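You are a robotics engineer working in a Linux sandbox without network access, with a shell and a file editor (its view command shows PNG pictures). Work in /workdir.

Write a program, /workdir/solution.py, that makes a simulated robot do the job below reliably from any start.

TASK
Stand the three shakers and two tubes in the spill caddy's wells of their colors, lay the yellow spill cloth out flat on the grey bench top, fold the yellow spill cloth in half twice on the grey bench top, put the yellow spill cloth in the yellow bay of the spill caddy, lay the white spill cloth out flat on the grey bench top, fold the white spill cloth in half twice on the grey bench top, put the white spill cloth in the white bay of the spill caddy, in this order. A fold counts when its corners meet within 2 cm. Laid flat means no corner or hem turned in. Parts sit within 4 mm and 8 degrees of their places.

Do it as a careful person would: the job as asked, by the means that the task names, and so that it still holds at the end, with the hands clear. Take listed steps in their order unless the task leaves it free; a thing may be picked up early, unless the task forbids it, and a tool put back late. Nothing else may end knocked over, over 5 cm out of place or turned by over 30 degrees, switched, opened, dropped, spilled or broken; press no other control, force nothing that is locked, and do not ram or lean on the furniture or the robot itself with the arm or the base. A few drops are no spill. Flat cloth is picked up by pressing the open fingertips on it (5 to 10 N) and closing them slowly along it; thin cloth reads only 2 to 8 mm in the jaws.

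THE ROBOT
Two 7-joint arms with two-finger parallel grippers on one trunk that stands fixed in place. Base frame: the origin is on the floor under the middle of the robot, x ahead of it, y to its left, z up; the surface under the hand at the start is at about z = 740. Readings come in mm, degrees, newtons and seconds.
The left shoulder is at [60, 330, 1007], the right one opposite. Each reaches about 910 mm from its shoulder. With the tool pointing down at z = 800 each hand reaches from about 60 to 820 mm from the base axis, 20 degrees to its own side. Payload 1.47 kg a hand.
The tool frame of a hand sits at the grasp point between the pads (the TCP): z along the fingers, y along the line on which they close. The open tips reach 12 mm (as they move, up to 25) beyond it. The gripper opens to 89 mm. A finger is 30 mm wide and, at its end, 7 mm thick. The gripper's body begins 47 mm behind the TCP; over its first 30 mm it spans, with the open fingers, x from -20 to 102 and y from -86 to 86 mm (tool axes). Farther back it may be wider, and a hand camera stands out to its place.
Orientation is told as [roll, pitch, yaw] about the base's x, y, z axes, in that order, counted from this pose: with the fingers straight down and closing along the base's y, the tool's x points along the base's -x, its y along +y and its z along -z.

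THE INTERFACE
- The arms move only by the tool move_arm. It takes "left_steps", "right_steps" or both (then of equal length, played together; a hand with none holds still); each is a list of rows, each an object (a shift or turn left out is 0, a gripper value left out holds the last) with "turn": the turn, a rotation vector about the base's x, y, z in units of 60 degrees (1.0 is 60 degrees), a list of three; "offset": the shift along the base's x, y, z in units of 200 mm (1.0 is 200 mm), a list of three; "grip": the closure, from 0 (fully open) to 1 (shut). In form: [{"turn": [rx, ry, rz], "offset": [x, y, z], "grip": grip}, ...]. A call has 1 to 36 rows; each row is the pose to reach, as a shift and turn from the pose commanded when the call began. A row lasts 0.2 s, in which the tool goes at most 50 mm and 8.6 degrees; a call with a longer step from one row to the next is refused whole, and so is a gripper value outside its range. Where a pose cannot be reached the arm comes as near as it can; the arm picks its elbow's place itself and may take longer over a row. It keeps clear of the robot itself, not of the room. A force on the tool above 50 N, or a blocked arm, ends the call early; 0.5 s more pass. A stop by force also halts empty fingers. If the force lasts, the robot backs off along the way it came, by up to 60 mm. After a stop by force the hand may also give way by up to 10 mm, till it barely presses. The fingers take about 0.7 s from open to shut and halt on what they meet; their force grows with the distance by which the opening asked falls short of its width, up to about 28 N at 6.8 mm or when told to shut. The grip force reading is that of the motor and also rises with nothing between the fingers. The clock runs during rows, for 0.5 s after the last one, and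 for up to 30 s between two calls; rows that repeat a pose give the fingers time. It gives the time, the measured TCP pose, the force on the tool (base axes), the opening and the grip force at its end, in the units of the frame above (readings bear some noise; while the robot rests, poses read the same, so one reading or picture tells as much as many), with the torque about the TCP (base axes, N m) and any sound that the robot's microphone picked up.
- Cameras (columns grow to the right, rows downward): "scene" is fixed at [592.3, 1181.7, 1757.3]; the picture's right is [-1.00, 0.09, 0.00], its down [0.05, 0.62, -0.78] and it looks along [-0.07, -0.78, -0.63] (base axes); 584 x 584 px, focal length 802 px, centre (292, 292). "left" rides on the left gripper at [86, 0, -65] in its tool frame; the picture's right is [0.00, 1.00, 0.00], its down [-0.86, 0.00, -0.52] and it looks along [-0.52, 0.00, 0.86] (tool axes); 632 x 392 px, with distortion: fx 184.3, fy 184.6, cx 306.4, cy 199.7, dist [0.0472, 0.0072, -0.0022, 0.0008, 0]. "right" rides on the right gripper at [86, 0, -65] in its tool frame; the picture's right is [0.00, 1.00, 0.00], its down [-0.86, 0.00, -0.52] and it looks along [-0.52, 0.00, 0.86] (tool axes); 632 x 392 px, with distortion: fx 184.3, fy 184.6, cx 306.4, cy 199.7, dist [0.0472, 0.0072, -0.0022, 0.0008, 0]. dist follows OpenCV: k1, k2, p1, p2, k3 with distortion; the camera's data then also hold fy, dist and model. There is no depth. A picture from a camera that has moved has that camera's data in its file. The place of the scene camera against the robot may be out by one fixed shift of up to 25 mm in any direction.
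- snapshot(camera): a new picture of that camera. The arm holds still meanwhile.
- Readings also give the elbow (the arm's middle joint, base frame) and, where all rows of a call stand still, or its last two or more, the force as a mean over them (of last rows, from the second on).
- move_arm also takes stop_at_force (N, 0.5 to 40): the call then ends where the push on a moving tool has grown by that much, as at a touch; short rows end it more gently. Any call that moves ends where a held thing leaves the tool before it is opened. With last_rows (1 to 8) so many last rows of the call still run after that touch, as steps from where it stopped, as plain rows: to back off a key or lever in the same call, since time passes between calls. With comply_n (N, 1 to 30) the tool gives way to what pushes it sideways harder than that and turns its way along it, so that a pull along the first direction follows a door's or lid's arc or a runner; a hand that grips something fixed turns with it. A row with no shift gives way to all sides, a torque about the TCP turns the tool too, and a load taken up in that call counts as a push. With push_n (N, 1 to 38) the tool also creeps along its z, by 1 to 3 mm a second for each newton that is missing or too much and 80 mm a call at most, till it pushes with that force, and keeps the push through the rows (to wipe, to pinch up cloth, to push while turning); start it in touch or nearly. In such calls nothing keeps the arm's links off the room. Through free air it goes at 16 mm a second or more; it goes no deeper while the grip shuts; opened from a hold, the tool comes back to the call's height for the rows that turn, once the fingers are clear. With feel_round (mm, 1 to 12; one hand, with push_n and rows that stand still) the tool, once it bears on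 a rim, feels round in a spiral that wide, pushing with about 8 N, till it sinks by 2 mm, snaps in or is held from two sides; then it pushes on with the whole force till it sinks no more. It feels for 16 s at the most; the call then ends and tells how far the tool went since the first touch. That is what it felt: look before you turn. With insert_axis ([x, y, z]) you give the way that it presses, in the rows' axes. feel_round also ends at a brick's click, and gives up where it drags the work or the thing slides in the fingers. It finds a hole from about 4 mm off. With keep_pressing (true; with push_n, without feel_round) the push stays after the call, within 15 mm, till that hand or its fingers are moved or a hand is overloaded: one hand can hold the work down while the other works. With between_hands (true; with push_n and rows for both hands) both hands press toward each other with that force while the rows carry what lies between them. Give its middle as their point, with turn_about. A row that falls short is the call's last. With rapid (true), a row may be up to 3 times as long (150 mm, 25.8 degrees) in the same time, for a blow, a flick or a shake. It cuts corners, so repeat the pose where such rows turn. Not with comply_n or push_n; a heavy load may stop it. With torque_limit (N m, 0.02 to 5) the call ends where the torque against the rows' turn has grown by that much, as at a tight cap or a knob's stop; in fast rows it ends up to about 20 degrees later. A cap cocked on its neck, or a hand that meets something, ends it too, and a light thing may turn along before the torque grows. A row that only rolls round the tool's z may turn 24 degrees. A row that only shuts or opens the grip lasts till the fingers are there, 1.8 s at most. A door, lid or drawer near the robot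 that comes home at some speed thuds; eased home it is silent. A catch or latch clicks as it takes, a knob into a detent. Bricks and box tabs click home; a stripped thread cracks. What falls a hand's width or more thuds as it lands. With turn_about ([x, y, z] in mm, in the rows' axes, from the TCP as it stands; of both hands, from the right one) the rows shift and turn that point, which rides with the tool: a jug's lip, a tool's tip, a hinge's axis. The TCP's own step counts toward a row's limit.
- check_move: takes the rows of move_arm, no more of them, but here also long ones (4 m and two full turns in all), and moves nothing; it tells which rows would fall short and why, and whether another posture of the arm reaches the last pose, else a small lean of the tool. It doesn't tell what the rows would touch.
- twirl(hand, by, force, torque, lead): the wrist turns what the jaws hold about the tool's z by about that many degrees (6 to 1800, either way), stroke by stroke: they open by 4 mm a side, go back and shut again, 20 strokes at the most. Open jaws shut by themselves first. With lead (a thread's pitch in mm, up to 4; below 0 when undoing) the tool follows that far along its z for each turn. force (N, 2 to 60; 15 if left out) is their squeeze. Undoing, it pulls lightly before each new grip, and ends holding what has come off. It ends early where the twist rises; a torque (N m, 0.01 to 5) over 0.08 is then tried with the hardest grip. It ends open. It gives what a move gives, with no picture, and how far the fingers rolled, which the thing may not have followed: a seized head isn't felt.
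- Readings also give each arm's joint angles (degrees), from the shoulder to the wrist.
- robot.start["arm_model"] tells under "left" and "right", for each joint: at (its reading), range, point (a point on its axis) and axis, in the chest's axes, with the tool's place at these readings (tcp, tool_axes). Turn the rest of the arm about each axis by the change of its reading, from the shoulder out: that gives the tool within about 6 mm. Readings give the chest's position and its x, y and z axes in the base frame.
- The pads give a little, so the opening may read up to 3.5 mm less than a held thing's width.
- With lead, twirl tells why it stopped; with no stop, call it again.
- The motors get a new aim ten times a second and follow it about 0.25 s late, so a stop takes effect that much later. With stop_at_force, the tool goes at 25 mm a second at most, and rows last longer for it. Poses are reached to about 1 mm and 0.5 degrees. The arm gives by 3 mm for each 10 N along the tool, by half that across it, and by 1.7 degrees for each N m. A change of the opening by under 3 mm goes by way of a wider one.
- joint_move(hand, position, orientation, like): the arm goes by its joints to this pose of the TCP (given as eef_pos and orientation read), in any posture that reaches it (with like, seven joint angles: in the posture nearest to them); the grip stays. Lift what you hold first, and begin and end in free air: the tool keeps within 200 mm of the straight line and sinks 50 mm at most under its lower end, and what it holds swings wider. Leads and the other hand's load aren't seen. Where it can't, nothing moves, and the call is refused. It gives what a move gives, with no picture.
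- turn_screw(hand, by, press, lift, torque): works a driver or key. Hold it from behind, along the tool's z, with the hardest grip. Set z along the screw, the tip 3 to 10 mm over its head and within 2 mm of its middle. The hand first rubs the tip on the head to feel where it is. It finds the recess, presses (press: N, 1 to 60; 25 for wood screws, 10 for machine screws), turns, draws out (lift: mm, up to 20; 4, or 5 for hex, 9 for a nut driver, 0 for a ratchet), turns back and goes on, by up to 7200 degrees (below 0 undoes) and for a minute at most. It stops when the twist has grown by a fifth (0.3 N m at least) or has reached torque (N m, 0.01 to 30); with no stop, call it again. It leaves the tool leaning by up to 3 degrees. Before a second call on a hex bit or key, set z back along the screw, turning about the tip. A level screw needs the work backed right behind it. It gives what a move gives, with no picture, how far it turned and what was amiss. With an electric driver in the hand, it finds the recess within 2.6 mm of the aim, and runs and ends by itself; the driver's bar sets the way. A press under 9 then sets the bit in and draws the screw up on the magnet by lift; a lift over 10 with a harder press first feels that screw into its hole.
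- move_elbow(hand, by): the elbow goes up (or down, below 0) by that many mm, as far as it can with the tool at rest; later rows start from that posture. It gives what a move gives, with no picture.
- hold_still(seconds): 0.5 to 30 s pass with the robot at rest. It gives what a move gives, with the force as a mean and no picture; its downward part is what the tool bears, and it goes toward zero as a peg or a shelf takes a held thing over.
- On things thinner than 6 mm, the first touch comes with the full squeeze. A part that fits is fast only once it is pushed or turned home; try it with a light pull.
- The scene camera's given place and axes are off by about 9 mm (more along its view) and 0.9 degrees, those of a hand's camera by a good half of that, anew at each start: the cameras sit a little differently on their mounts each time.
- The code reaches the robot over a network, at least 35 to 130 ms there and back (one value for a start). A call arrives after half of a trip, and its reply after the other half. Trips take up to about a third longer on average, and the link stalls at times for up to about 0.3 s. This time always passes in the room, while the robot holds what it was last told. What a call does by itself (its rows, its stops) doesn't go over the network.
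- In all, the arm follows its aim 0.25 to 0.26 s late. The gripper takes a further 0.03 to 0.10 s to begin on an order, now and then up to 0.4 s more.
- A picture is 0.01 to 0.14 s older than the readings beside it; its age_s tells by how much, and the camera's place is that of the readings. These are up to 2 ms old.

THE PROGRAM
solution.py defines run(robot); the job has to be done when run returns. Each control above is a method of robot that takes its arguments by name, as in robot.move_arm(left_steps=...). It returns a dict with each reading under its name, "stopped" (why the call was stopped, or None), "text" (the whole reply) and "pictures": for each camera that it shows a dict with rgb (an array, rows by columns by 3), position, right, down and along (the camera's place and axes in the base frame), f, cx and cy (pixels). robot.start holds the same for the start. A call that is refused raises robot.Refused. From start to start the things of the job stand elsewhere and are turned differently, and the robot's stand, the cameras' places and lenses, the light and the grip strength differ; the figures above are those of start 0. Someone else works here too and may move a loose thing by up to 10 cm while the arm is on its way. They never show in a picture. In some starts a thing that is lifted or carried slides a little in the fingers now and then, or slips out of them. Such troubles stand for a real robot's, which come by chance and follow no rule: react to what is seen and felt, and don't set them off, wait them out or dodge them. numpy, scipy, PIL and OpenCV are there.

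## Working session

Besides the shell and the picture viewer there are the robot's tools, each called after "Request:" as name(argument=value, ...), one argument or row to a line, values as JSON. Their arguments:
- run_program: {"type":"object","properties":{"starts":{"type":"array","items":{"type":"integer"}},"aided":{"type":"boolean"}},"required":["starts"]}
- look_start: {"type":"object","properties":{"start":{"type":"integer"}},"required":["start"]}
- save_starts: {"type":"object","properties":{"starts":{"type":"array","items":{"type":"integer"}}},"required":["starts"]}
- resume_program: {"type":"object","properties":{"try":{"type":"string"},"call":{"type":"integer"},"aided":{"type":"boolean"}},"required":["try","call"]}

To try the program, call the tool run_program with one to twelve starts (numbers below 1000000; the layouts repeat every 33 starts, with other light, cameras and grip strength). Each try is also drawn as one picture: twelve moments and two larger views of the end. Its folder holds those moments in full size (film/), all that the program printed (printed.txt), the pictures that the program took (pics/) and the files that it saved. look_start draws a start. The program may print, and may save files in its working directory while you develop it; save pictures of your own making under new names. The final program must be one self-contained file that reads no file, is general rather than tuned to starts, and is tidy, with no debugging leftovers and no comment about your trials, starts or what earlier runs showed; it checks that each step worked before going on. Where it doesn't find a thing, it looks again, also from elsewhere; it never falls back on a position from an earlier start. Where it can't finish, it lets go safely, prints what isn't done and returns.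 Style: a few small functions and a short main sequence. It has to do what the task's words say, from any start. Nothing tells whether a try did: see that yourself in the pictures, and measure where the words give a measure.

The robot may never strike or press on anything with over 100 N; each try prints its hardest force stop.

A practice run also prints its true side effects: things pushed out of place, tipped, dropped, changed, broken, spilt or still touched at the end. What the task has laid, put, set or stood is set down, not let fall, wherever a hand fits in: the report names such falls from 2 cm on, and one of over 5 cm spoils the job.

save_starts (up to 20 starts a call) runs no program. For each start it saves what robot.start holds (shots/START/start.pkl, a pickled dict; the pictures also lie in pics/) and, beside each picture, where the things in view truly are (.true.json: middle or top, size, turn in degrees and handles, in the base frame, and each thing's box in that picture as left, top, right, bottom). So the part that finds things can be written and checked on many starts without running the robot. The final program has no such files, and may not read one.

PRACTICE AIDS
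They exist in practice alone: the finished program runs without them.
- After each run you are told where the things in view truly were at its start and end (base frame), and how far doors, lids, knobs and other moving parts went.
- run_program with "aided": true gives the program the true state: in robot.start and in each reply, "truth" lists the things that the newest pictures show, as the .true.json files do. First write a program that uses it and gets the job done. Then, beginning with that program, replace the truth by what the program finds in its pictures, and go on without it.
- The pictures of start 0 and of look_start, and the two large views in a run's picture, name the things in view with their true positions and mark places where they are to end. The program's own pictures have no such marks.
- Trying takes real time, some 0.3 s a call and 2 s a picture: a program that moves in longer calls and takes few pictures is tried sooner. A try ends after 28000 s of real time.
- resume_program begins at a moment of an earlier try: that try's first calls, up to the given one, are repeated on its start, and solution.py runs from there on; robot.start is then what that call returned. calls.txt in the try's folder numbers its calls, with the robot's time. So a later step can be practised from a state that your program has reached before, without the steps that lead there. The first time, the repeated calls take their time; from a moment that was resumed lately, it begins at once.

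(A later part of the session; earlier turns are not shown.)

Request:
run_program(
  starts=[490,28,9,22,0,15,13,4,11,26,30,18],
  aided=true,
)

```text
start 490: the program ran to its end; ended at 184 s after 116 calls; force stops 0; side effects: none; picture: runs/031_start490/film.png
truly, at the start (base frame, mm): spill caddy middle [628.0, -210.0, 756.0], turned 97.0 degrees; orange acid neutralizer shaker middle [481.0, 122.0, 787.0], turned 15.0 degrees; blue base neutralizer shaker middle [580.0, 99.0, 787.0], turned -103.0 degrees; purple absorbent shaker middle [742.0, 66.0, 787.0], turned -162.0 degrees; black waste bag tube middle [592.0, 248.0, 780.0], turned 46.0 degrees; green test strip tube middle [679.0, 136.0, 780.0], turned -180.0 degrees; yellow spill cloth middle [726.0, 347.0, 759.0]; grey bench top top [599.0, -98.0, 740.0], turned -90.0 degrees; yellow bay of the spill caddy top [721.0, -228.0, 744.0], turned 97.0 degrees; white spill cloth middle [576.0, 438.0, 758.0]; white bay of the spill caddy top [543.0, -251.0, 744.0], turned 97.0 degrees
truly, at the end (base frame, mm): spill caddy middle [628.0, -210.0, 756.0], turned 97.0 degrees; orange acid neutralizer shaker middle [758.0, -100.0, 791.0], turned -11.0 degrees; blue base neutralizer shaker middle [681.0, -110.0, 791.0], turned -108.0 degrees; purple absorbent shaker middle [603.0, -120.0, 791.0], turned -169.0 degrees; black waste bag tube middle [534.0, -129.0, 784.0], turned 21.0 degrees; green test strip tube middle [471.0, -138.0, 784.0], turned -178.0 degrees; yellow spill cloth middle [726.0, 347.0, 759.0]; grey bench top top [599.0, -98.0, 740.0], turned -90.0 degrees; yellow bay of the spill caddy top [721.0, -228.0, 744.0], turned 97.0 degrees; white spill cloth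 middle [576.0, 438.0, 758.0]; white bay of the spill caddy top [543.0, -251.0, 744.0], turned 97.0 degrees; folded teal scrub top middle [429.0, 688.0, 769.0], turned -89.0 degrees; folded teal scrub top middle [436.0, 691.0, 749.0], turned -91.0 degrees

start 28: the program ran to its end; ended at 297 s after 182 calls; force stops 0; side effects: none; picture: runs/031_start28/film.png
truly, at the start (base frame, mm): spill caddy middle [628.0, -210.0, 756.0], turned 97.0 degrees; orange acid neutralizer shaker middle [481.0, 122.0, 787.0], turned 15.0 degrees; blue base neutralizer shaker middle [580.0, 99.0, 787.0], turned -103.0 degrees; purple absorbent shaker middle [742.0, 66.0, 787.0], turned -162.0 degrees; black waste bag tube middle [592.0, 248.0, 780.0], turned 46.0 degrees; green test strip tube middle [679.0, 136.0, 780.0], turned -180.0 degrees; yellow spill cloth middle [726.0, 347.0, 759.0]; grey bench top top [599.0, -98.0, 740.0], turned -90.0 degrees; yellow bay of the spill caddy top [721.0, -228.0, 744.0], turned 97.0 degrees; white spill cloth middle [576.0, 438.0, 758.0]; white bay of the spill caddy top [543.0, -251.0, 744.0], turned 97.0 degrees
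truly, at the end (base frame, mm): spill caddy middle [627.0, -210.0, 756.0], turned 98.0 degrees; orange acid neutralizer shaker middle [759.0, -100.0, 791.0], turned -3.0 degrees; blue base neutralizer shaker middle [680.0, -109.0, 791.0], turned -108.0 degrees; purple absorbent shaker middle [604.0, -120.0, 791.0], turned -171.0 degrees; black waste bag tube middle [533.0, -130.0, 784.0], turned -57.0 degrees; green test strip tube middle [470.0, -137.0, 784.0], turned -177.0 degrees; yellow spill cloth middle [726.0, 347.0, 759.0]; grey bench top top [599.0, -98.0, 740.0], turned -90.0 degrees; yellow bay of the spill caddy top [721.0, -228.0, 744.0], turned 98.0 degrees; white spill cloth middle [576.0, 438.0, 758.0]; white bay of the spill caddy top [542.0, -251.0, 744.0], turned 98.0 degrees; folded teal scrub top middle [429.0, 688.0, 769.0], turned -89.0 degrees; folded teal scrub top middle [436.0, 691.0, 749.0], turned -91.0 degrees

start 9: the program ran to its end; ended at 438 s after 228 calls; force stops 0; side effects: spill green is still touched; picture: runs/031_start9/film.png
truly, at the start (base frame, mm): spill caddy middle [444.0, -239.0, 756.0], turned -20.0 degrees; orange acid neutralizer shaker middle [726.0, -111.0, 787.0], turned -172.0 degrees; blue base neutralizer shaker middle [814.0, -157.0, 787.0], turned 173.0 degrees; purple absorbent shaker middle [701.0, 121.0, 787.0], turned -4.0 degrees; black waste bag tube middle [581.0, 146.0, 780.0], turned -168.0 degrees; green test strip tube middle [670.0, 14.0, 780.0], turned 179.0 degrees; yellow spill cloth middle [726.0, 248.0, 759.0]; grey bench top top [599.0, -198.0, 740.0], turned -90.0 degrees; yellow bay of the spill caddy top [385.0, -312.0, 744.0], turned -20.0 degrees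; white spill cloth middle [576.0, 338.0, 758.0]; white bay of the spill caddy top [448.0, -144.0, 744.0], turned -20.0 degrees
truly, at the end (base frame, mm): spill caddy middle [444.0, -239.0, 756.0], turned -20.0 degrees; orange acid neutralizer shaker middle [480.0, -406.0, 791.0], turned 160.0 degrees; blue base neutralizer shaker middle [814.0, -157.0, 787.0], turned 173.0 degrees; purple absorbent shaker middle [701.0, 121.0, 787.0], turned -4.0 degrees; black waste bag tube middle [611.0, -124.0, 788.0], turned 103.0 degrees; green test strip tube middle [437.0, 41.0, 780.0], turned 141.0 degrees; yellow spill cloth middle [726.0, 248.0, 759.0]; grey bench top top [599.0, -198.0, 740.0], turned -90.0 degrees; yellow bay of the spill caddy top [385.0, -313.0, 744.0], turned -20.0 degrees; white spill cloth middle [576.0, 338.0, 758.0]; white bay of the spill caddy top [448.0, -144.0, 744.0], turned -20.0 degrees; folded teal scrub top middle [428.0, 588.0, 769.0], turned -89.0 degrees; folded teal scrub top middle [435.0, 591.0, 749.0], turned -91.0 degrees

start 22: the program ran to its end; ended at 439 s after 283 calls; force stops 0; side effects: none; picture: runs/031_start22/film.png
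truly, at the start (base frame, mm): spill caddy middle [471.0, -298.0, 756.0], turned 115.0 degrees; orange acid neutralizer shaker middle [764.0, 166.0, 787.0], turned -16.0 degrees; blue base neutralizer shaker middle [534.0, -33.0, 787.0], turned 85.0 degrees; purple absorbent shaker middle [599.0, 54.0, 787.0], turned 46.0 degrees; black waste bag tube middle [513.0, 88.0, 780.0], turned 124.0 degrees; green test strip tube middle [527.0, 187.0, 780.0], turned 151.0 degrees; yellow spill cloth middle [726.0, 447.0, 759.0]; grey bench top top [599.0, 2.0, 740.0], turned -90.0 degrees; yellow bay of the spill caddy top [565.0, -287.0, 744.0], turned 115.0 degrees; white spill cloth middle [576.0, 538.0, 758.0]; white bay of the spill caddy top [402.0, -363.0, 744.0], turned 115.0 degrees
truly, at the end (base frame, mm): spill caddy middle [471.0, -298.0, 756.0], turned 115.0 degrees; orange acid neutralizer shaker middle [500.0, -21.0, 787.0], turned -42.0 degrees; blue base neutralizer shaker middle [491.0, -185.0, 791.0], turned 71.0 degrees; purple absorbent shaker middle [420.0, -220.0, 791.0], turned 27.0 degrees; black waste bag tube middle [398.0, -146.0, 756.0], turned 124.0 degrees; green test strip tube middle [299.0, -276.0, 784.0], turned -147.0 degrees; yellow spill cloth middle [726.0, 447.0, 759.0]; grey bench top top [599.0, 2.0, 740.0], turned -90.0 degrees; yellow bay of the spill caddy top [565.0, -286.0, 744.0], turned 115.0 degrees; white spill cloth middle [576.0, 538.0, 758.0]; white bay of the spill caddy top [402.0, -363.0, 744.0], turned 115.0 degrees

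start 0: the program ran to its end; ended at 341 s after 193 calls; force stops 0; side effects: none; picture: runs/031_start0/film.png
truly, at the start (base frame, mm): spill caddy middle [436.0, -390.0, 756.0], turned 107.0 degrees; orange acid neutralizer shaker middle [503.0, -135.0, 787.0], turned -74.0 degrees; blue base neutralizer shaker middle [532.0, -62.0, 787.0], turned 178.0 degrees; purple absorbent shaker middle [808.0, 47.0, 787.0], turned 160.0 degrees; black waste bag tube middle [732.0, 16.0, 780.0], turned -96.0 degrees; green test strip tube middle [744.0, 136.0, 780.0], turned 138.0 degrees; yellow spill cloth middle [726.0, 347.0, 759.0]; grey bench top top [599.0, -98.0, 740.0], turned -90.0 degrees; yellow bay of the spill caddy top [531.0, -392.0, 744.0], turned 107.0 degrees; white spill cloth middle [512.0, 419.0, 760.0]; white bay of the spill caddy top [358.0, -444.0, 744.0], turned 107.0 degrees
truly, at the end (base frame, mm): spill caddy middle [435.0, -390.0, 756.0], turned 107.0 degrees; orange acid neutralizer shaker middle [546.0, -260.0, 791.0], turned -104.0 degrees; blue base neutralizer shaker middle [471.0, -282.0, 791.0], turned 111.0 degrees; purple absorbent shaker middle [396.0, -305.0, 791.0], turned 138.0 degrees; black waste bag tube middle [329.0, -325.0, 784.0], turned -32.0 degrees; green test strip tube middle [268.0, -344.0, 784.0], turned 93.0 degrees; yellow spill cloth middle [726.0, 347.0, 759.0]; grey bench top top [599.0, -98.0, 740.0], turned -90.0 degrees; yellow bay of the spill caddy top [530.0, -392.0, 744.0], turned 107.0 degrees; white spill cloth middle [512.0, 419.0, 760.0]; white bay of the spill caddy top [358.0, -445.0, 744.0], turned 107.0 degrees; folded teal scrub top middle [429.0, 688.0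, 769.0], turned -89.0 degrees; folded teal scrub top middle [436.0, 691.0, 749.0], turned -91.0 degrees

start 15: the program ran to its end; ended at 385 s after 265 calls; force stops 0; side effects: spill purple is still touched; picture: runs/031_start15/film.png
truly, at the start (base frame, mm): spill caddy middle [416.0, -347.0, 756.0], turned 156.0 degrees; orange acid neutralizer shaker middle [724.0, -44.0, 787.0], turned -87.0 degrees; blue base neutralizer shaker middle [428.0, -68.0, 787.0], turned 108.0 degrees; purple absorbent shaker middle [564.0, 50.0, 787.0], turned -85.0 degrees; black waste bag tube middle [527.0, 171.0, 780.0], turned 138.0 degrees; green test strip tube middle [726.0, -132.0, 780.0], turned 29.0 degrees; yellow spill cloth middle [726.0, 347.0, 759.0]; grey bench top top [599.0, -98.0, 740.0], turned -90.0 degrees; yellow bay of the spill caddy top [480.0, -277.0, 744.0], turned 156.0 degrees; white spill cloth middle [576.0, 438.0, 758.0]; white bay of the spill caddy top [407.0, -441.0, 744.0], turned 156.0 degrees
truly, at the end (base frame, mm): spill caddy middle [415.0, -347.0, 756.0], turned 156.0 degrees; orange acid neutralizer shaker middle [545.0, 16.0, 787.0], turned -110.0 degrees; blue base neutralizer shaker middle [357.0, -249.0, 791.0], turned 87.0 degrees; purple absorbent shaker middle [180.0, -114.0, 745.0], turned 180.0 degrees; black waste bag tube middle [296.0, -383.0, 784.0], turned 78.0 degrees; green test strip tube middle [271.0, -443.0, 784.0], turned 75.0 degrees; yellow spill cloth middle [726.0, 347.0, 759.0]; grey bench top top [599.0, -98.0, 740.0], turned -90.0 degrees; yellow bay of the spill caddy top [479.0, -277.0, 744.0], turned 156.0 degrees; white spill cloth middle [576.0, 438.0,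 758.0]; white bay of the spill caddy top [405.0, -441.0, 744.0], turned 156.0 degrees; folded teal scrub top middle [429.0, 688.0, 769.0], turned -89.0 degrees; folded teal scrub top middle [436.0, 691.0, 749.0], turned -91.0 degrees

start 13: the program ran to its end; ended at 457 s after 287 calls; force stops 0; side effects: spill blue is still touched; picture: runs/031_start13/film.png
truly, at the start (base frame, mm): spill caddy middle [470.0, -356.0, 756.0], turned 113.0 degrees; orange acid neutralizer shaker middle [502.0, 86.0, 787.0], turned -63.0 degrees; blue base neutralizer shaker middle [815.0, -34.0, 787.0], turned -26.0 degrees; purple absorbent shaker middle [529.0, -29.0, 787.0], turned -75.0 degrees; black waste bag tube middle [722.0, -66.0, 780.0], turned -99.0 degrees; green test strip tube middle [446.0, -139.0, 780.0], turned -15.0 degrees; yellow spill cloth middle [726.0, 347.0, 759.0]; grey bench top top [599.0, -98.0, 740.0], turned -90.0 degrees; yellow bay of the spill caddy top [564.0, -349.0, 744.0], turned 113.0 degrees; white spill cloth middle [527.0, 409.0, 758.0]; white bay of the spill caddy top [398.0, -418.0, 744.0], turned 113.0 degrees
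truly, at the end (base frame, mm): spill caddy middle [469.0, -356.0, 756.0], turned 113.0 degrees; orange acid neutralizer shaker middle [565.0, -216.0, 791.0], turned -94.0 degrees; blue base neutralizer shaker middle [494.0, -242.0, 916.0], turned -37.0 degrees; purple absorbent shaker middle [421.0, -276.0, 791.0], turned 160.0 degrees; black waste bag tube middle [212.0, -125.0, 756.0], turned -169.0 degrees; green test strip tube middle [298.0, -328.0, 784.0], turned 6.0 degrees; yellow spill cloth middle [726.0, 347.0, 759.0]; grey bench top top [599.0, -98.0, 740.0], turned -90.0 degrees; yellow bay of the spill caddy top [563.0, -349.0, 744.0], turned 113.0 degrees; white spill cloth middle [527.0, 409.0, 758.0]; white bay of the spill caddy top [397.0, -418.0, 744.0], turned 113.0 degrees; folded teal scrub top middle [429.0, 688.0, 769.0], turned -89.0 degrees; folded teal scrub top middle [436.0, 691.0, 749.0], turned -91.0 degrees

start 4: the program ran to its end; ended at 464 s after 264 calls; force stops 0; side effects: none; picture: runs/031_start4/film.png
truly, at the start (base frame, mm): spill caddy middle [653.0, -389.0, 756.0], turned -117.0 degrees; orange acid neutralizer shaker middle [685.0, 158.0, 787.0], turned 5.0 degrees; blue base neutralizer shaker middle [450.0, -45.0, 787.0], turned 22.0 degrees; purple absorbent shaker middle [773.0, 19.0, 787.0], turned -150.0 degrees; black waste bag tube middle [602.0, 104.0, 780.0], turned 6.0 degrees; green test strip tube middle [621.0, -121.0, 780.0], turned -99.0 degrees; yellow spill cloth middle [776.0, 297.0, 759.0]; grey bench top top [649.0, -148.0, 740.0], turned -90.0 degrees; yellow bay of the spill caddy top [587.0, -321.0, 744.0], turned -117.0 degrees; white spill cloth middle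 [574.0, 363.0, 759.0]; white bay of the spill caddy top [747.0, -403.0, 744.0], turned -117.0 degrees; folded teal scrub top middle [479.0, 638.0, 769.0], turned -89.0 degrees; folded teal scrub top middle [486.0, 641.0, 749.0], turned -91.0 degrees
truly, at the end (base frame, mm): spill caddy middle [653.0, -389.0, 756.0], turned -117.0 degrees; orange acid neutralizer shaker middle [484.0, -405.0, 791.0], turned -43.0 degrees; blue base neutralizer shaker middle [552.0, -441.0, 791.0], turned -26.0 degrees; purple absorbent shaker middle [621.0, -477.0, 791.0], turned 101.0 degrees; black waste bag tube middle [683.0, -508.0, 784.0], turned -95.0 degrees; green test strip tube middle [741.0, -537.0, 784.0], turned -136.0 degrees; yellow spill cloth middle [776.0, 297.0, 759.0]; grey bench top top [649.0, -148.0, 740.0], turned -90.0 degrees; yellow bay of the spill caddy top [587.0, -321.0, 744.0], turned -117.0 degrees; white spill cloth middle [574.0, 363.0, 759.0]; white bay of the spill caddy top [747.0, -403.0, 744.0], turned -117.0 degrees; folded teal scrub top middle [479.0, 638.0, 769.0], turned -89.0 degrees; folded teal scrub top middle [486.0, 641.0, 749.0], turned -91.0 degrees

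start 11: the program ran to its end; ended at 230 s after 138 calls; force stops 0; side effects: none; picture: runs/031_start11/film.png
truly, at the start (base frame, mm): spill caddy middle [563.0, -393.0, 756.0], turned 108.0 degrees; orange acid neutralizer shaker middle [486.0, -121.0, 787.0], turned -73.0 degrees; blue base neutralizer shaker middle [638.0, -21.0, 787.0], turned -53.0 degrees; purple absorbent shaker middle [704.0, 220.0, 787.0], turned -114.0 degrees; black waste bag tube middle [674.0, 107.0, 780.0], turned 53.0 degrees; green test strip tube middle [551.0, -23.0, 780.0], turned -126.0 degrees; yellow spill cloth middle [726.0, 348.0, 760.0]; grey bench top top [599.0, -98.0, 740.0], turned -90.0 degrees; yellow bay of the spill caddy top [657.0, -394.0, 744.0], turned 108.0 degrees; white spill cloth middle [576.0, 438.0, 758.0]; white bay of the spill caddy top [486.0, -450.0, 744.0], turned 108.0 degrees
truly, at the end (base frame, mm): spill caddy middle [562.0, -393.0, 756.0], turned 108.0 degrees; orange acid neutralizer shaker middle [670.0, -261.0, 791.0], turned -87.0 degrees; blue base neutralizer shaker middle [596.0, -285.0, 791.0], turned -108.0 degrees; purple absorbent shaker middle [522.0, -310.0, 791.0], turned -137.0 degrees; black waste bag tube middle [455.0, -332.0, 784.0], turned 17.0 degrees; green test strip tube middle [394.0, -351.0, 784.0], turned 78.0 degrees; yellow spill cloth middle [726.0, 348.0, 760.0]; grey bench top top [599.0, -98.0, 740.0], turned -90.0 degrees; yellow bay of the spill caddy top [657.0, -394.0, 744.0], turned 108.0 degrees; white spill cloth middle [576.0, 438.0, 758.0]; white bay of the spill caddy top [486.0, -450.0, 744.0], turned 108.0 degrees; folded teal scrub top middle [428.0,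 688.0, 769.0], turned -89.0 degrees; folded teal scrub top middle [435.0, 691.0, 749.0], turned -91.0 degrees

start 26: the program ran to its end; ended at 265 s after 154 calls; force stops 0; side effects: none; picture: runs/031_start26/film.png
truly, at the start (base frame, mm): spill caddy middle [616.0, -309.0, 756.0], turned 70.0 degrees; orange acid neutralizer shaker middle [434.0, -10.0, 787.0], turned 60.0 degrees; blue base neutralizer shaker middle [634.0, 67.0, 787.0], turned -103.0 degrees; purple absorbent shaker middle [607.0, 258.0, 787.0], turned 178.0 degrees; black waste bag tube middle [727.0, 152.0, 780.0], turned 31.0 degrees; green test strip tube middle [705.0, 86.0, 780.0], turned 55.0 degrees; yellow spill cloth middle [776.0, 397.0, 759.0]; grey bench top top [649.0, -48.0, 740.0], turned -90.0 degrees; yellow bay of the spill caddy top [690.0, -369.0, 744.0], turned 70.0 degrees; white spill cloth middle [559.0, 485.0, 759.0]; white bay of the spill caddy top [521.0, -306.0, 744.0], turned 70.0 degrees
truly, at the end (base frame, mm): spill caddy middle [616.0, -310.0, 756.0], turned 70.0 degrees; orange acid neutralizer shaker middle [782.0, -273.0, 791.0], turned 23.0 degrees; blue base neutralizer shaker middle [709.0, -246.0, 791.0], turned -123.0 degrees; purple absorbent shaker middle [637.0, -219.0, 791.0], turned 164.0 degrees; black waste bag tube middle [570.0, -195.0, 784.0], turned -12.0 degrees; green test strip tube middle [510.0, -172.0, 784.0], turned 12.0 degrees; yellow spill cloth middle [776.0, 397.0, 759.0]; grey bench top top [649.0, -48.0, 740.0], turned -90.0 degrees; white spill cloth middle [559.0, 485.0, 759.0]; white bay of the spill caddy top [521.0, -307.0, 744.0], turned 70.0 degrees; folded teal scrub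 top middle [479.0, 738.0, 769.0], turned -89.0 degrees; folded teal scrub top middle [486.0, 741.0, 749.0], turned -91.0 degrees

start 30: the program ran to its end; ended at 383 s after 298 calls; force stops 0; side effects: none; picture: runs/031_start30/film.png
truly, at the start (base frame, mm): spill caddy middle [475.0, -381.0, 756.0], turned 96.0 degrees; orange acid neutralizer shaker middle [731.0, -53.0, 787.0], turned -179.0 degrees; blue base neutralizer shaker middle [577.0, -29.0, 787.0], turned 4.0 degrees; purple absorbent shaker middle [490.0, 31.0, 787.0], turned 4.0 degrees; black waste bag tube middle [573.0, -175.0, 780.0], turned 62.0 degrees; green test strip tube middle [517.0, -112.0, 780.0], turned -130.0 degrees; yellow spill cloth middle [725.0, 247.0, 759.0]; grey bench top top [599.0, -198.0, 740.0], turned -90.0 degrees; yellow bay of the spill caddy top [568.0, -401.0, 744.0], turned 96.0 degrees; white spill cloth middle [523.0, 331.0, 759.0]; white bay of the spill caddy top [389.0, -421.0, 744.0], turned 96.0 degrees
truly, at the end (base frame, mm): spill caddy middle [475.0, -381.0, 756.0], turned 96.0 degrees; orange acid neutralizer shaker middle [607.0, -274.0, 791.0], turned 164.0 degrees; blue base neutralizer shaker middle [530.0, -283.0, 791.0], turned -21.0 degrees; purple absorbent shaker middle [452.0, -291.0, 791.0], turned -2.0 degrees; black waste bag tube middle [383.0, -299.0, 784.0], turned 51.0 degrees; yellow spill cloth middle [725.0, 247.0, 759.0]; grey bench top top [599.0, -198.0, 740.0], turned -90.0 degrees; yellow bay of the spill caddy top [568.0, -401.0, 744.0], turned 96.0 degrees; white spill cloth middle [523.0, 331.0, 759.0]; white bay of the spill caddy top [389.0, -421.0, 744.0], turned 96.0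 degrees

start 18: the program ran to its end; ended at 464 s after 300 calls; force stops 0; side effects: none; picture: runs/031_start18/film.png
truly, at the start (base frame, mm): spill caddy middle [550.0, -353.0, 756.0], turned 85.0 degrees; orange acid neutralizer shaker middle [513.0, 67.0, 787.0], turned 146.0 degrees; blue base neutralizer shaker middle [816.0, 4.0, 787.0], turned 161.0 degrees; purple absorbent shaker middle [577.0, -155.0, 787.0], turned 23.0 degrees; black waste bag tube middle [722.0, -151.0, 780.0], turned 3.0 degrees; green test strip tube middle [589.0, -80.0, 780.0], turned -74.0 degrees; yellow spill cloth middle [726.0, 297.0, 759.0]; grey bench top top [599.0, -148.0, 740.0], turned -90.0 degrees; yellow bay of the spill caddy top [637.0, -391.0, 744.0], turned 85.0 degrees; white spill cloth middle [576.0, 388.0, 758.0]; white bay of the spill caddy top [458.0, -375.0, 744.0], turned 85.0 degrees
truly, at the end (base frame, mm): spill caddy middle [550.0, -353.0, 756.0], turned 85.0 degrees; orange acid neutralizer shaker middle [701.0, -275.0, 791.0], turned -148.0 degrees; blue base neutralizer shaker middle [623.0, -268.0, 791.0], turned 142.0 degrees; purple absorbent shaker middle [545.0, -261.0, 791.0], turned -18.0 degrees; black waste bag tube middle [727.0, -203.0, 756.0], turned 64.0 degrees; green test strip tube middle [412.0, -248.0, 784.0], turned -85.0 degrees; yellow spill cloth middle [726.0, 297.0, 759.0]; grey bench top top [599.0, -148.0, 740.0], turned -90.0 degrees; yellow bay of the spill caddy top [637.0, -392.0, 744.0], turned 85.0 degrees; white spill cloth middle [576.0, 388.0, 758.0]; white bay of the spill caddy top [457.0, -375.0, 744.0], turned 85.0 degrees; folded teal scrub top middle [429.0,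 638.0, 769.0], turned -89.0 degrees; folded teal scrub top middle [436.0, 641.0, 749.0], turned -91.0 degrees
```

```bash
cd /workdir; ls runs | grep 031; for s in 9 22 15; do echo "=== $s"; grep -v "^   " runs/031_start$s/log.txt | cut -c1-200 | tail -40; done
```

```text
031_start0
031_start11
031_start13
031_start15
031_start18
031_start22
031_start26
031_start28
031_start30
031_start4
031_start490
031_start9
=== 9
well black [ 559.3 -194. ] -1.168587015109859 [ 444.5 -238.8  339.6]
transfer None {'green': array([668.2,  12.7]), 'black': array([700.8, 300.4, 264. ]), 'purple': array([699.2, 119.3]), 'blue': array([ 812.3, -156.9]), 'orange': array([ 723.2, -111.3])} None
transfer ('green', True) {'green': array([668.2,  12.7]), 'black': array([602.5, 280.8]), 'purple': array([699.2, 119.3]), 'blue': array([ 812.3, -156.9]), 'orange': array([ 723.2, -111.3])} ('right',
seen green [671.3  14.7] [29.4 13.1  7.4]
well green [ 581.4 -133.9] -0.1197536704963419 [ 444.3 -238.7  339.6]
transfer ('green', True) {'green': array([534.,  10.]), 'black': array([602.5, 280.8]), 'purple': array([699.2, 119.3]), 'blue': array([ 812.3, -156.9]), 'orange': array([ 723.2, -111.3])} ('right', a
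seen green [534.1  11.1] [35.7  0.   0. ]
well green [ 582.3 -133.6] 0.4292932562070995 [ 445.1 -238.3  339.6]
transfer ('green', True) {'green': array([534.,  10.]), 'black': array([602.5, 280.8]), 'purple': array([699.2, 119.3]), 'blue': array([ 812.3, -156.9]), 'orange': array([ 723.2, -111.3])} ('right', a
seen green [534.7   9.2] [35.7  0.   0. ]
well green [ 582.2 -134.2] 0.37690098132836114 [ 444.8 -238.7  339.5]
transfer ('green', True) {'green': array([534.,  10.]), 'black': array([602.5, 280.8]), 'purple': array([699.2, 119.3]), 'blue': array([ 812.3, -156.9]), 'orange': array([ 723.2, -111.3])} ('right', a
seen green [534.1   9.8] [35.7  0.   0. ]
FORCED DROP green [549.8 -38.2 950.   30.6   3.8 -21.7]
well green [ 582.2 -134.2] 1.298154152087843 [ 444.8 -238.7  339.5]
transfer ('black', True) {'green': array([573.5,  36.1,  40. ]), 'black': array([ 637.2, -126.7]), 'purple': array([698.6, 122. ]), 'blue': array([ 812.1, -157.2]), 'orange': array([ 724.5, -112.9])} 
seen black [ 657.7 -121.1] [-10.6   0.   -0. ]
transfer None {'green': array([573.5,  36.1,  40. ]), 'black': array([ 657.7, -121.1]), 'purple': array([698.6, 122. ]), 'blue': array([ 812.1, -157.2]), 'orange': array([ 724.5, -112.9])} None
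fallen green [571.1  37.6  32. ] 0.9592550992965698
raising ('left', array([571.1,  37.6, 767. ,  32. ,   0. ,  -0. ]), array([470., 138., 770.,  32.,   0.,   0.]))
transfer None {'green': array([466.3, 142.3,  32. ]), 'black': array([594.9, 284.5]), 'purple': array([698.5, 120.6]), 'blue': array([ 812.3, -156.4]), 'orange': array([ 723.8, -112.5])} None
fallen green [467.5 141.8  32. ] 0.9712812304496765
raising ('left', array([467.5, 141.8, 767. ,  32. ,   0. ,  -0. ]), array([406.,  74., 770.,  32.,   0.,   0.]))
transfer ('orange', True) {'green': array([405.,  71.,  32.]), 'black': array([698.5, 299. , 264. ]), 'purple': array([699.1, 119.5]), 'blue': array([ 812.3, -156.6]), 'orange': array([ 723.1, -111.3]
seen orange [ 727.5 -110.7] [18.3 14.2  4.7]
well orange [ 480.7 -406.1] -0.07092424311156047 [ 444.4 -239.6  339.6]
transfer None {'green': array([405.,  71.,  32.]), 'black': array([698.5, 299. , 264. ]), 'purple': array([699.1, 119.5]), 'blue': array([ 812.3, -156.6])} None
fallen green [405.4  71.4  32. ] 0.963619589805603
raising ('right', array([424.1,  83. , 771. ,  32. , -25.4, -15.9]), array([502. ,  10. , 805. , -52.4,  36.6, -47.6]))
transfer ('green', True) {'green': array([518. ,  -8.3]), 'black': array([ 637. , -126.1]), 'purple': array([697.9, 122.5]), 'blue': array([ 812. , -157.3])} ('right', array([518. ,  -8.3, 805. ,  35.
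seen green [518.8  -6.6] [35.1  0.   0. ]
well green [ 582.1 -134.1] 0.04701519448148654 [ 444.9 -238.7  339.5]
transfer ('green', True) {'green': array([438.,  42.]), 'black': array([ 637. , -126.1]), 'purple': array([697.9, 122.5]), 'blue': array([ 812. , -157.3])} ('right', array([438. ,  42. , 805. ,  44.5,
seen green [438.   41.8] [44.5  0.   0. ]
well green [ 581.2 -133.9] -0.7965447581558723 [ 444.4 -239.   339.8]
ons)
  File "/workdir/dev/sol.py", line 205, in play
  File "/workdir/dev/dbg.py", line 12, in call
KeyError: 'time is up'

=== 22
seen green [521.1 -14. ] [34.5  0.   0. ]
well green [ 299.5 -276. ] 0.7843998656941776 [ 470.7 -297.   115.3]
transfer ('black', False) {'black': array([629.6, 471.6]), 'orange': array([762.2, 170.4])} ('left', array([629.6, 471.6, 805. ,  14. ,   0. ,   0. ]), array([470. , -54. , 805. , -13.1,   0. ,  -0. ]
seen black [661.8 497.1] [14.  0.  0.]
transfer ('black', False) {'black': array([661.8, 497.1]), 'orange': array([762.2, 170.4])} ('left', array([661.8, 497.1, 805. ,  15.5,   0. ,   0. ]), array([470. , -54. , 805. , -13.1,   0. ,  -0. ]
seen black [687.9 524.4] [15.5  0.   0. ]
transfer ('black', False) {'black': array([687.9, 524.4]), 'orange': array([762.2, 170.4])} ('left', array([687.9, 524.4, 805. ,  17.2,   0. ,   0. ]), array([470. , -54. , 805. , -13.1,   0. ,  -0. ]
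seen black None [17.2  0.   0. ]
transfer ('black', True) {'black': array([ 387.3, -171.4]), 'orange': array([761., 168.])} ('right', array([ 387.3, -171.4,  805. ,  115.9,   -0. ,    0. ]), array([ 357.5, -248.6,  809. ,   15.3,    
seen black None [115.9  -0.    0. ]
transfer ('black', True) {'black': array([ 408.5, -151.7]), 'orange': array([762.6, 169.9])} ('right', array([ 408.5, -151.7,  805. ,  117.1,   -0. ,    0. ]), array([ 357.5, -248.6,  809. ,   15.3,  
seen black [ 379.2 -131.1] [117.1  -0.    0. ]
transfer ('black', True) {'black': array([ 379.2, -131.1]), 'orange': array([762.6, 169.9])} ('right', array([ 379.2, -131.1,  805. ,   76.9,    0. ,    0. ]), array([ 357.5, -248.6,  809. ,   15.3,  
seen black [269.5 -35.7] [76.9  0.   0. ]
transfer ('black', True) {'black': array([269.5, -35.7]), 'orange': array([762.6, 169.9])} ('right', array([269.5, -35.7, 805. ,  54.6,   0. ,   0. ]), array([ 357.5, -248.6,  809. ,   15.3,    0. ,  
seen black [236.6  87.9] [54.6  0.   0. ]
transfer ('black', True) {'black': array([236.6,  87.9]), 'orange': array([762.6, 169.9])} ('right', array([236.6,  87.9, 805. ,  67.1,   0. ,   0. ]), array([ 357.5, -248.6,  809. ,   15.3,    0. ,  
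seen black [218.4 128.9] [67.1  0.   0. ]
transfer ('black', True) {'black': array([218.4, 128.9]), 'orange': array([762.6, 169.9])} ('right', array([218.4, 128.9, 805. ,  71. ,   0. ,   0. ]), array([ 357.5, -248.6,  809. ,   15.3,    0. ,  
seen black None [71.  0.  0.]
transfer ('black', False) {'black': array([629.7, 470.2]), 'orange': array([762.7, 170.6])} ('left', array([629.7, 470.2, 805. ,  13.8,   0. ,   0. ]), array([502. , -22. , 805. , -38.5,   0. ,  -0. ]
seen black None [13.8  0.   0. ]
transfer ('black', True) {'black': array([ 436.5, -152.3]), 'orange': array([761.2, 167.8])} ('right', array([ 436.5, -152.3,  805. ,  -64.7,    0. ,   -0. ]), array([ 357.5, -248.6,  809. ,   15.3,  
seen black None [-64.7   0.   -0. ]
transfer ('black', True) {'black': array([ 406.7, -151.5]), 'orange': array([762.3, 170.5])} ('right', array([ 406.7, -151.5,  805. ,  117.2,   -0. ,    0. ]), array([ 357.5, -248.6,  809. ,   15.3,  
seen black [ 378.2 -131. ] [117.2  -0.    0. ]
transfer ('black', True) {'black': array([ 378.2, -131. ]), 'orange': array([762.3, 170.5])} ('right', array([ 378.2, -131. ,  805. ,   77. ,    0. ,    0. ]), array([ 357.5, -248.6,  809. ,   15.3,  
seen black [269.  -34.2] [77.  0.  0.]
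transfer ('black', True) {'black': array([269. , -34.2]), 'orange': array([762.3, 170.5])} ('right', array([269. , -34.2, 805. ,  54.8,   0. ,   0. ]), array([ 357.5, -248.6,  809. ,   15.3,    0. ,  
seen black None [54.8  0.   0. ]
transfer ('orange', False) {'black': array([ 393.6, -144.5,  216. ]), 'orange': array([762.3, 170.4])} ('left', array([762.3, 170.4, 820. , -12.8,  14.6,  -3.3]), array([502. , -22. , 820. , -38.5,  1
seen orange [766.6 167. ] [-12.8  14.6  -3.3]
transfer None {'black': array([ 393.6, -144.5,  216. ]), 'orange': array([502., -22.])} None
fallen black [ 396.  -146.9  212. ] 0.7476179599761963
raising ('left', array([ 396. , -146.9,  767. , -148. ,    0. ,   -0. ]), array([ 406.,  106.,  770., -148.,    0.,    0.]))
ook(hand) for hand in HANDS]
  File "/workdir/dev/sol.py", line 266, in look
  File "/workdir/dev/dbg.py", line 12, in call
KeyError: 'time is up'

=== 15
transfer ('purple', True) {'green': array([ 723.4, -133.5]), 'black': array([524.8, 168.3]), 'purple': array([562.9,  47.2]), 'orange': array([721.8, -47. ])} ('right', array([562.9,  47.2, 820. ,  36
seen purple [566.5  51.5] [36.9  0.   0. ]
FORCED DROP purple [ 407.1 -196.1  950.    43.7  -12.3   18.2]
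well purple [ 327.5 -319.9] 0.6848980394481969 [ 416.4 -346.5  155.9]
transfer ('purple', True) {'green': array([ 723.5, -131.4]), 'black': array([524.9, 167.6]), 'purple': array([241.1, -53.4]), 'orange': array([721. , -45.3])} ('right', array([241.1, -53.4, 820. ,  56
seen purple None [56.8  0.   0. ]
transfer ('purple', True) {'green': array([ 723., -134.]), 'black': array([525. , 168.5]), 'purple': array([246.9, -85.2]), 'orange': array([721.3, -47.9])} ('right', array([246.9, -85.2, 820. ,  52.6
seen purple None [52.6  0.   0. ]
transfer None {'green': array([ 723.8, -133.5]), 'black': array([524.7, 168.3]), 'purple': array([ 234.1, -112.1,  176. ]), 'orange': array([721.6, -47.1])} None
fallen purple [211.4 -79.8 180. ] 0.36896681785583496
transfer ('purple', True) {'green': array([ 723.2, -131.7]), 'black': array([524.8, 167.3]), 'purple': array([240.6, -55.3]), 'orange': array([721. , -45.4])} ('right', array([240.6, -55.3, 820. ,  56
seen purple None [56.7  0.   0. ]
transfer ('purple', True) {'green': array([ 722.8, -134.1]), 'black': array([524.8, 168.4]), 'purple': array([247.4, -85.3]), 'orange': array([720.9, -48.1])} ('right', array([247.4, -85.3, 820. ,  52
seen purple None [52.6  0.   0. ]
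transfer None {'green': array([ 723.2, -133.8]), 'black': array([524.8, 168.4]), 'purple': array([ 338.2, -254.7,   16. ]), 'orange': array([721.6, -47.1])} None
fallen purple [ 432.7 -403.   332. ] 0.2958720326423645
transfer ('black', True) {'green': array([ 723.9, -131.2]), 'black': array([525.1, 167.5]), 'purple': None, 'orange': array([721.2, -45.4])} ('right', array([525.1, 167.5, 805. ,  46.9,   0. ,   0. ])
seen black [528.8 173.2] [46.9  0.   0. ]
well black [ 298.7 -384.2] -0.6903870408807589 [ 416.2 -346.9  155.9]
transfer ('green', True) {'green': array([ 722.8, -134.5]), 'purple': None, 'orange': array([721.3, -47.9])} ('right', array([ 722.8, -134.5,  805. ,   46.4,   10.3,   10.9]), array([ 270.7, -441.8,  
seen green [ 726.8 -131.1] [46.4 10.3 10.9]
well green [ 270.5 -441.5] -0.49521204874393493 [ 414.6 -346.5  155.6]
transfer None {'purple': array([753.6, 461.9,   0. ]), 'orange': array([721.8, -47.3])} None
fallen purple [599.5 495.  188. ] 0.16963224112987518
transfer ('purple', True) {'purple': array([228.7,   8.5]), 'orange': array([721. , -45.4])} ('right', array([228.7,   8.5, 820. ,  63.5,   0. ,   0. ]), array([ 325.7, -319.2,  824. ,   47.3,    0. ,
seen purple None [63.5  0.   0. ]
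transfer ('orange', True) {'purple': None, 'orange': array([721.2, -47.7])} ('right', array([721.2, -47.7, 820. ,  23.1,  13.8,   5.9]), array([ 389.9, -177.6,  824. ,   39.8,   11.5,    9.6]))
seen orange [725.8 -43.7] [23.1 13.8  5.9]
FORCED DROP orange [ 446.  -155.2  950.    37.    33.1   15.1]
well orange [ 389.9 -177.6] -1.2812537848788839 [ 414.4 -346.3  155.6]
transfer None {'purple': None, 'orange': array([474.2, -74.5,  88. ])} None
fallen orange [476.1 -74.5  88. ] 0.9204788208007812
raising ('right', array([477.1, -45.1, 771. ,  88. ,  -1. , -30. ]), array([534. ,  10. , 820. ,  35.7,  48.8,  35. ]))
transfer ('purple', True) {'purple': array([240.3, -53.4]), 'orange': array([543.2,  14.9])} ('right', array([240.3, -53.4, 820. ,  56.9,   0. ,   0. ]), array([ 325.7, -319.2,  824. ,   47.3,    0. ,
seen purple None [56.9  0.   0. ]
^^^^^^^^^^^^^^^^^^^^^^^^^^^^^^^^^^^^^^^^^^^^^^^^^^^^^^^^^^^^
  File "/workdir/dev/sol.py", line 205, in play
  File "/workdir/dev/dbg.py", line 12, in call
KeyError: 'time is up'
```

```bash
cd /workdir; cat dev/wrap_drop.py; ls dev/parts; wc -l dev/parts/*
```

```text
import sys; sys.path.insert(0,'/workdir/dev')
import sol, devx2
from dbg import *
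from sol import *
END=0
def run(robot):
    np.set_printoptions(precision=1,suppress=True,linewidth=250)
    s=Spy(robot); s.stop=END; n=start_no(); rng=np.random.default_rng(n); real=sol.over_well; k=[0]; when=[] if n==490 else [int(rng.integers(0,2)),int(rng.integers(3,5))]
    def over_well(rig,room,colour,put):
        k[0]+=1
        if k[0]-1 not in when: return real(rig,room,colour,put)
        p=carry_way(rig.aim[RIGHT],put)[rng.integers(1,6)]; p[4:]+=22*towards(rng.uniform(0,360)); p=within_reach(RIGHT,p)
        rig.move({RIGHT:p},settle=1); print('FORCED DROP',colour,p); rig.fingers([RIGHT],[70,70,70,70]); return None
    sol.over_well=over_well
    rig,room=Rig(s),Room()
    try:
        first_survey(rig,room); stock_bottles(rig,room); check_bottles(rig,room); print('ALL DONE'); clear_hands(rig,room)
    except Exception: print(traceback.format_exc()[-400:])
10_core.py
20_view.py
30_find.py
40_room.py
50_bottles.py
60_outline.py
70_cloth.py
80_fold.py
90_main.py
  269 dev/parts/10_core.py
  162 dev/parts/20_view.py
  194 dev/parts/30_find.py
  187 dev/parts/40_room.py
  288 dev/parts/50_bottles.py
  120 dev/parts/60_outline.py
  316 dev/parts/70_cloth.py
  431 dev/parts/80_fold.py
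   57 dev/parts/90_main.py
 2024 total
```

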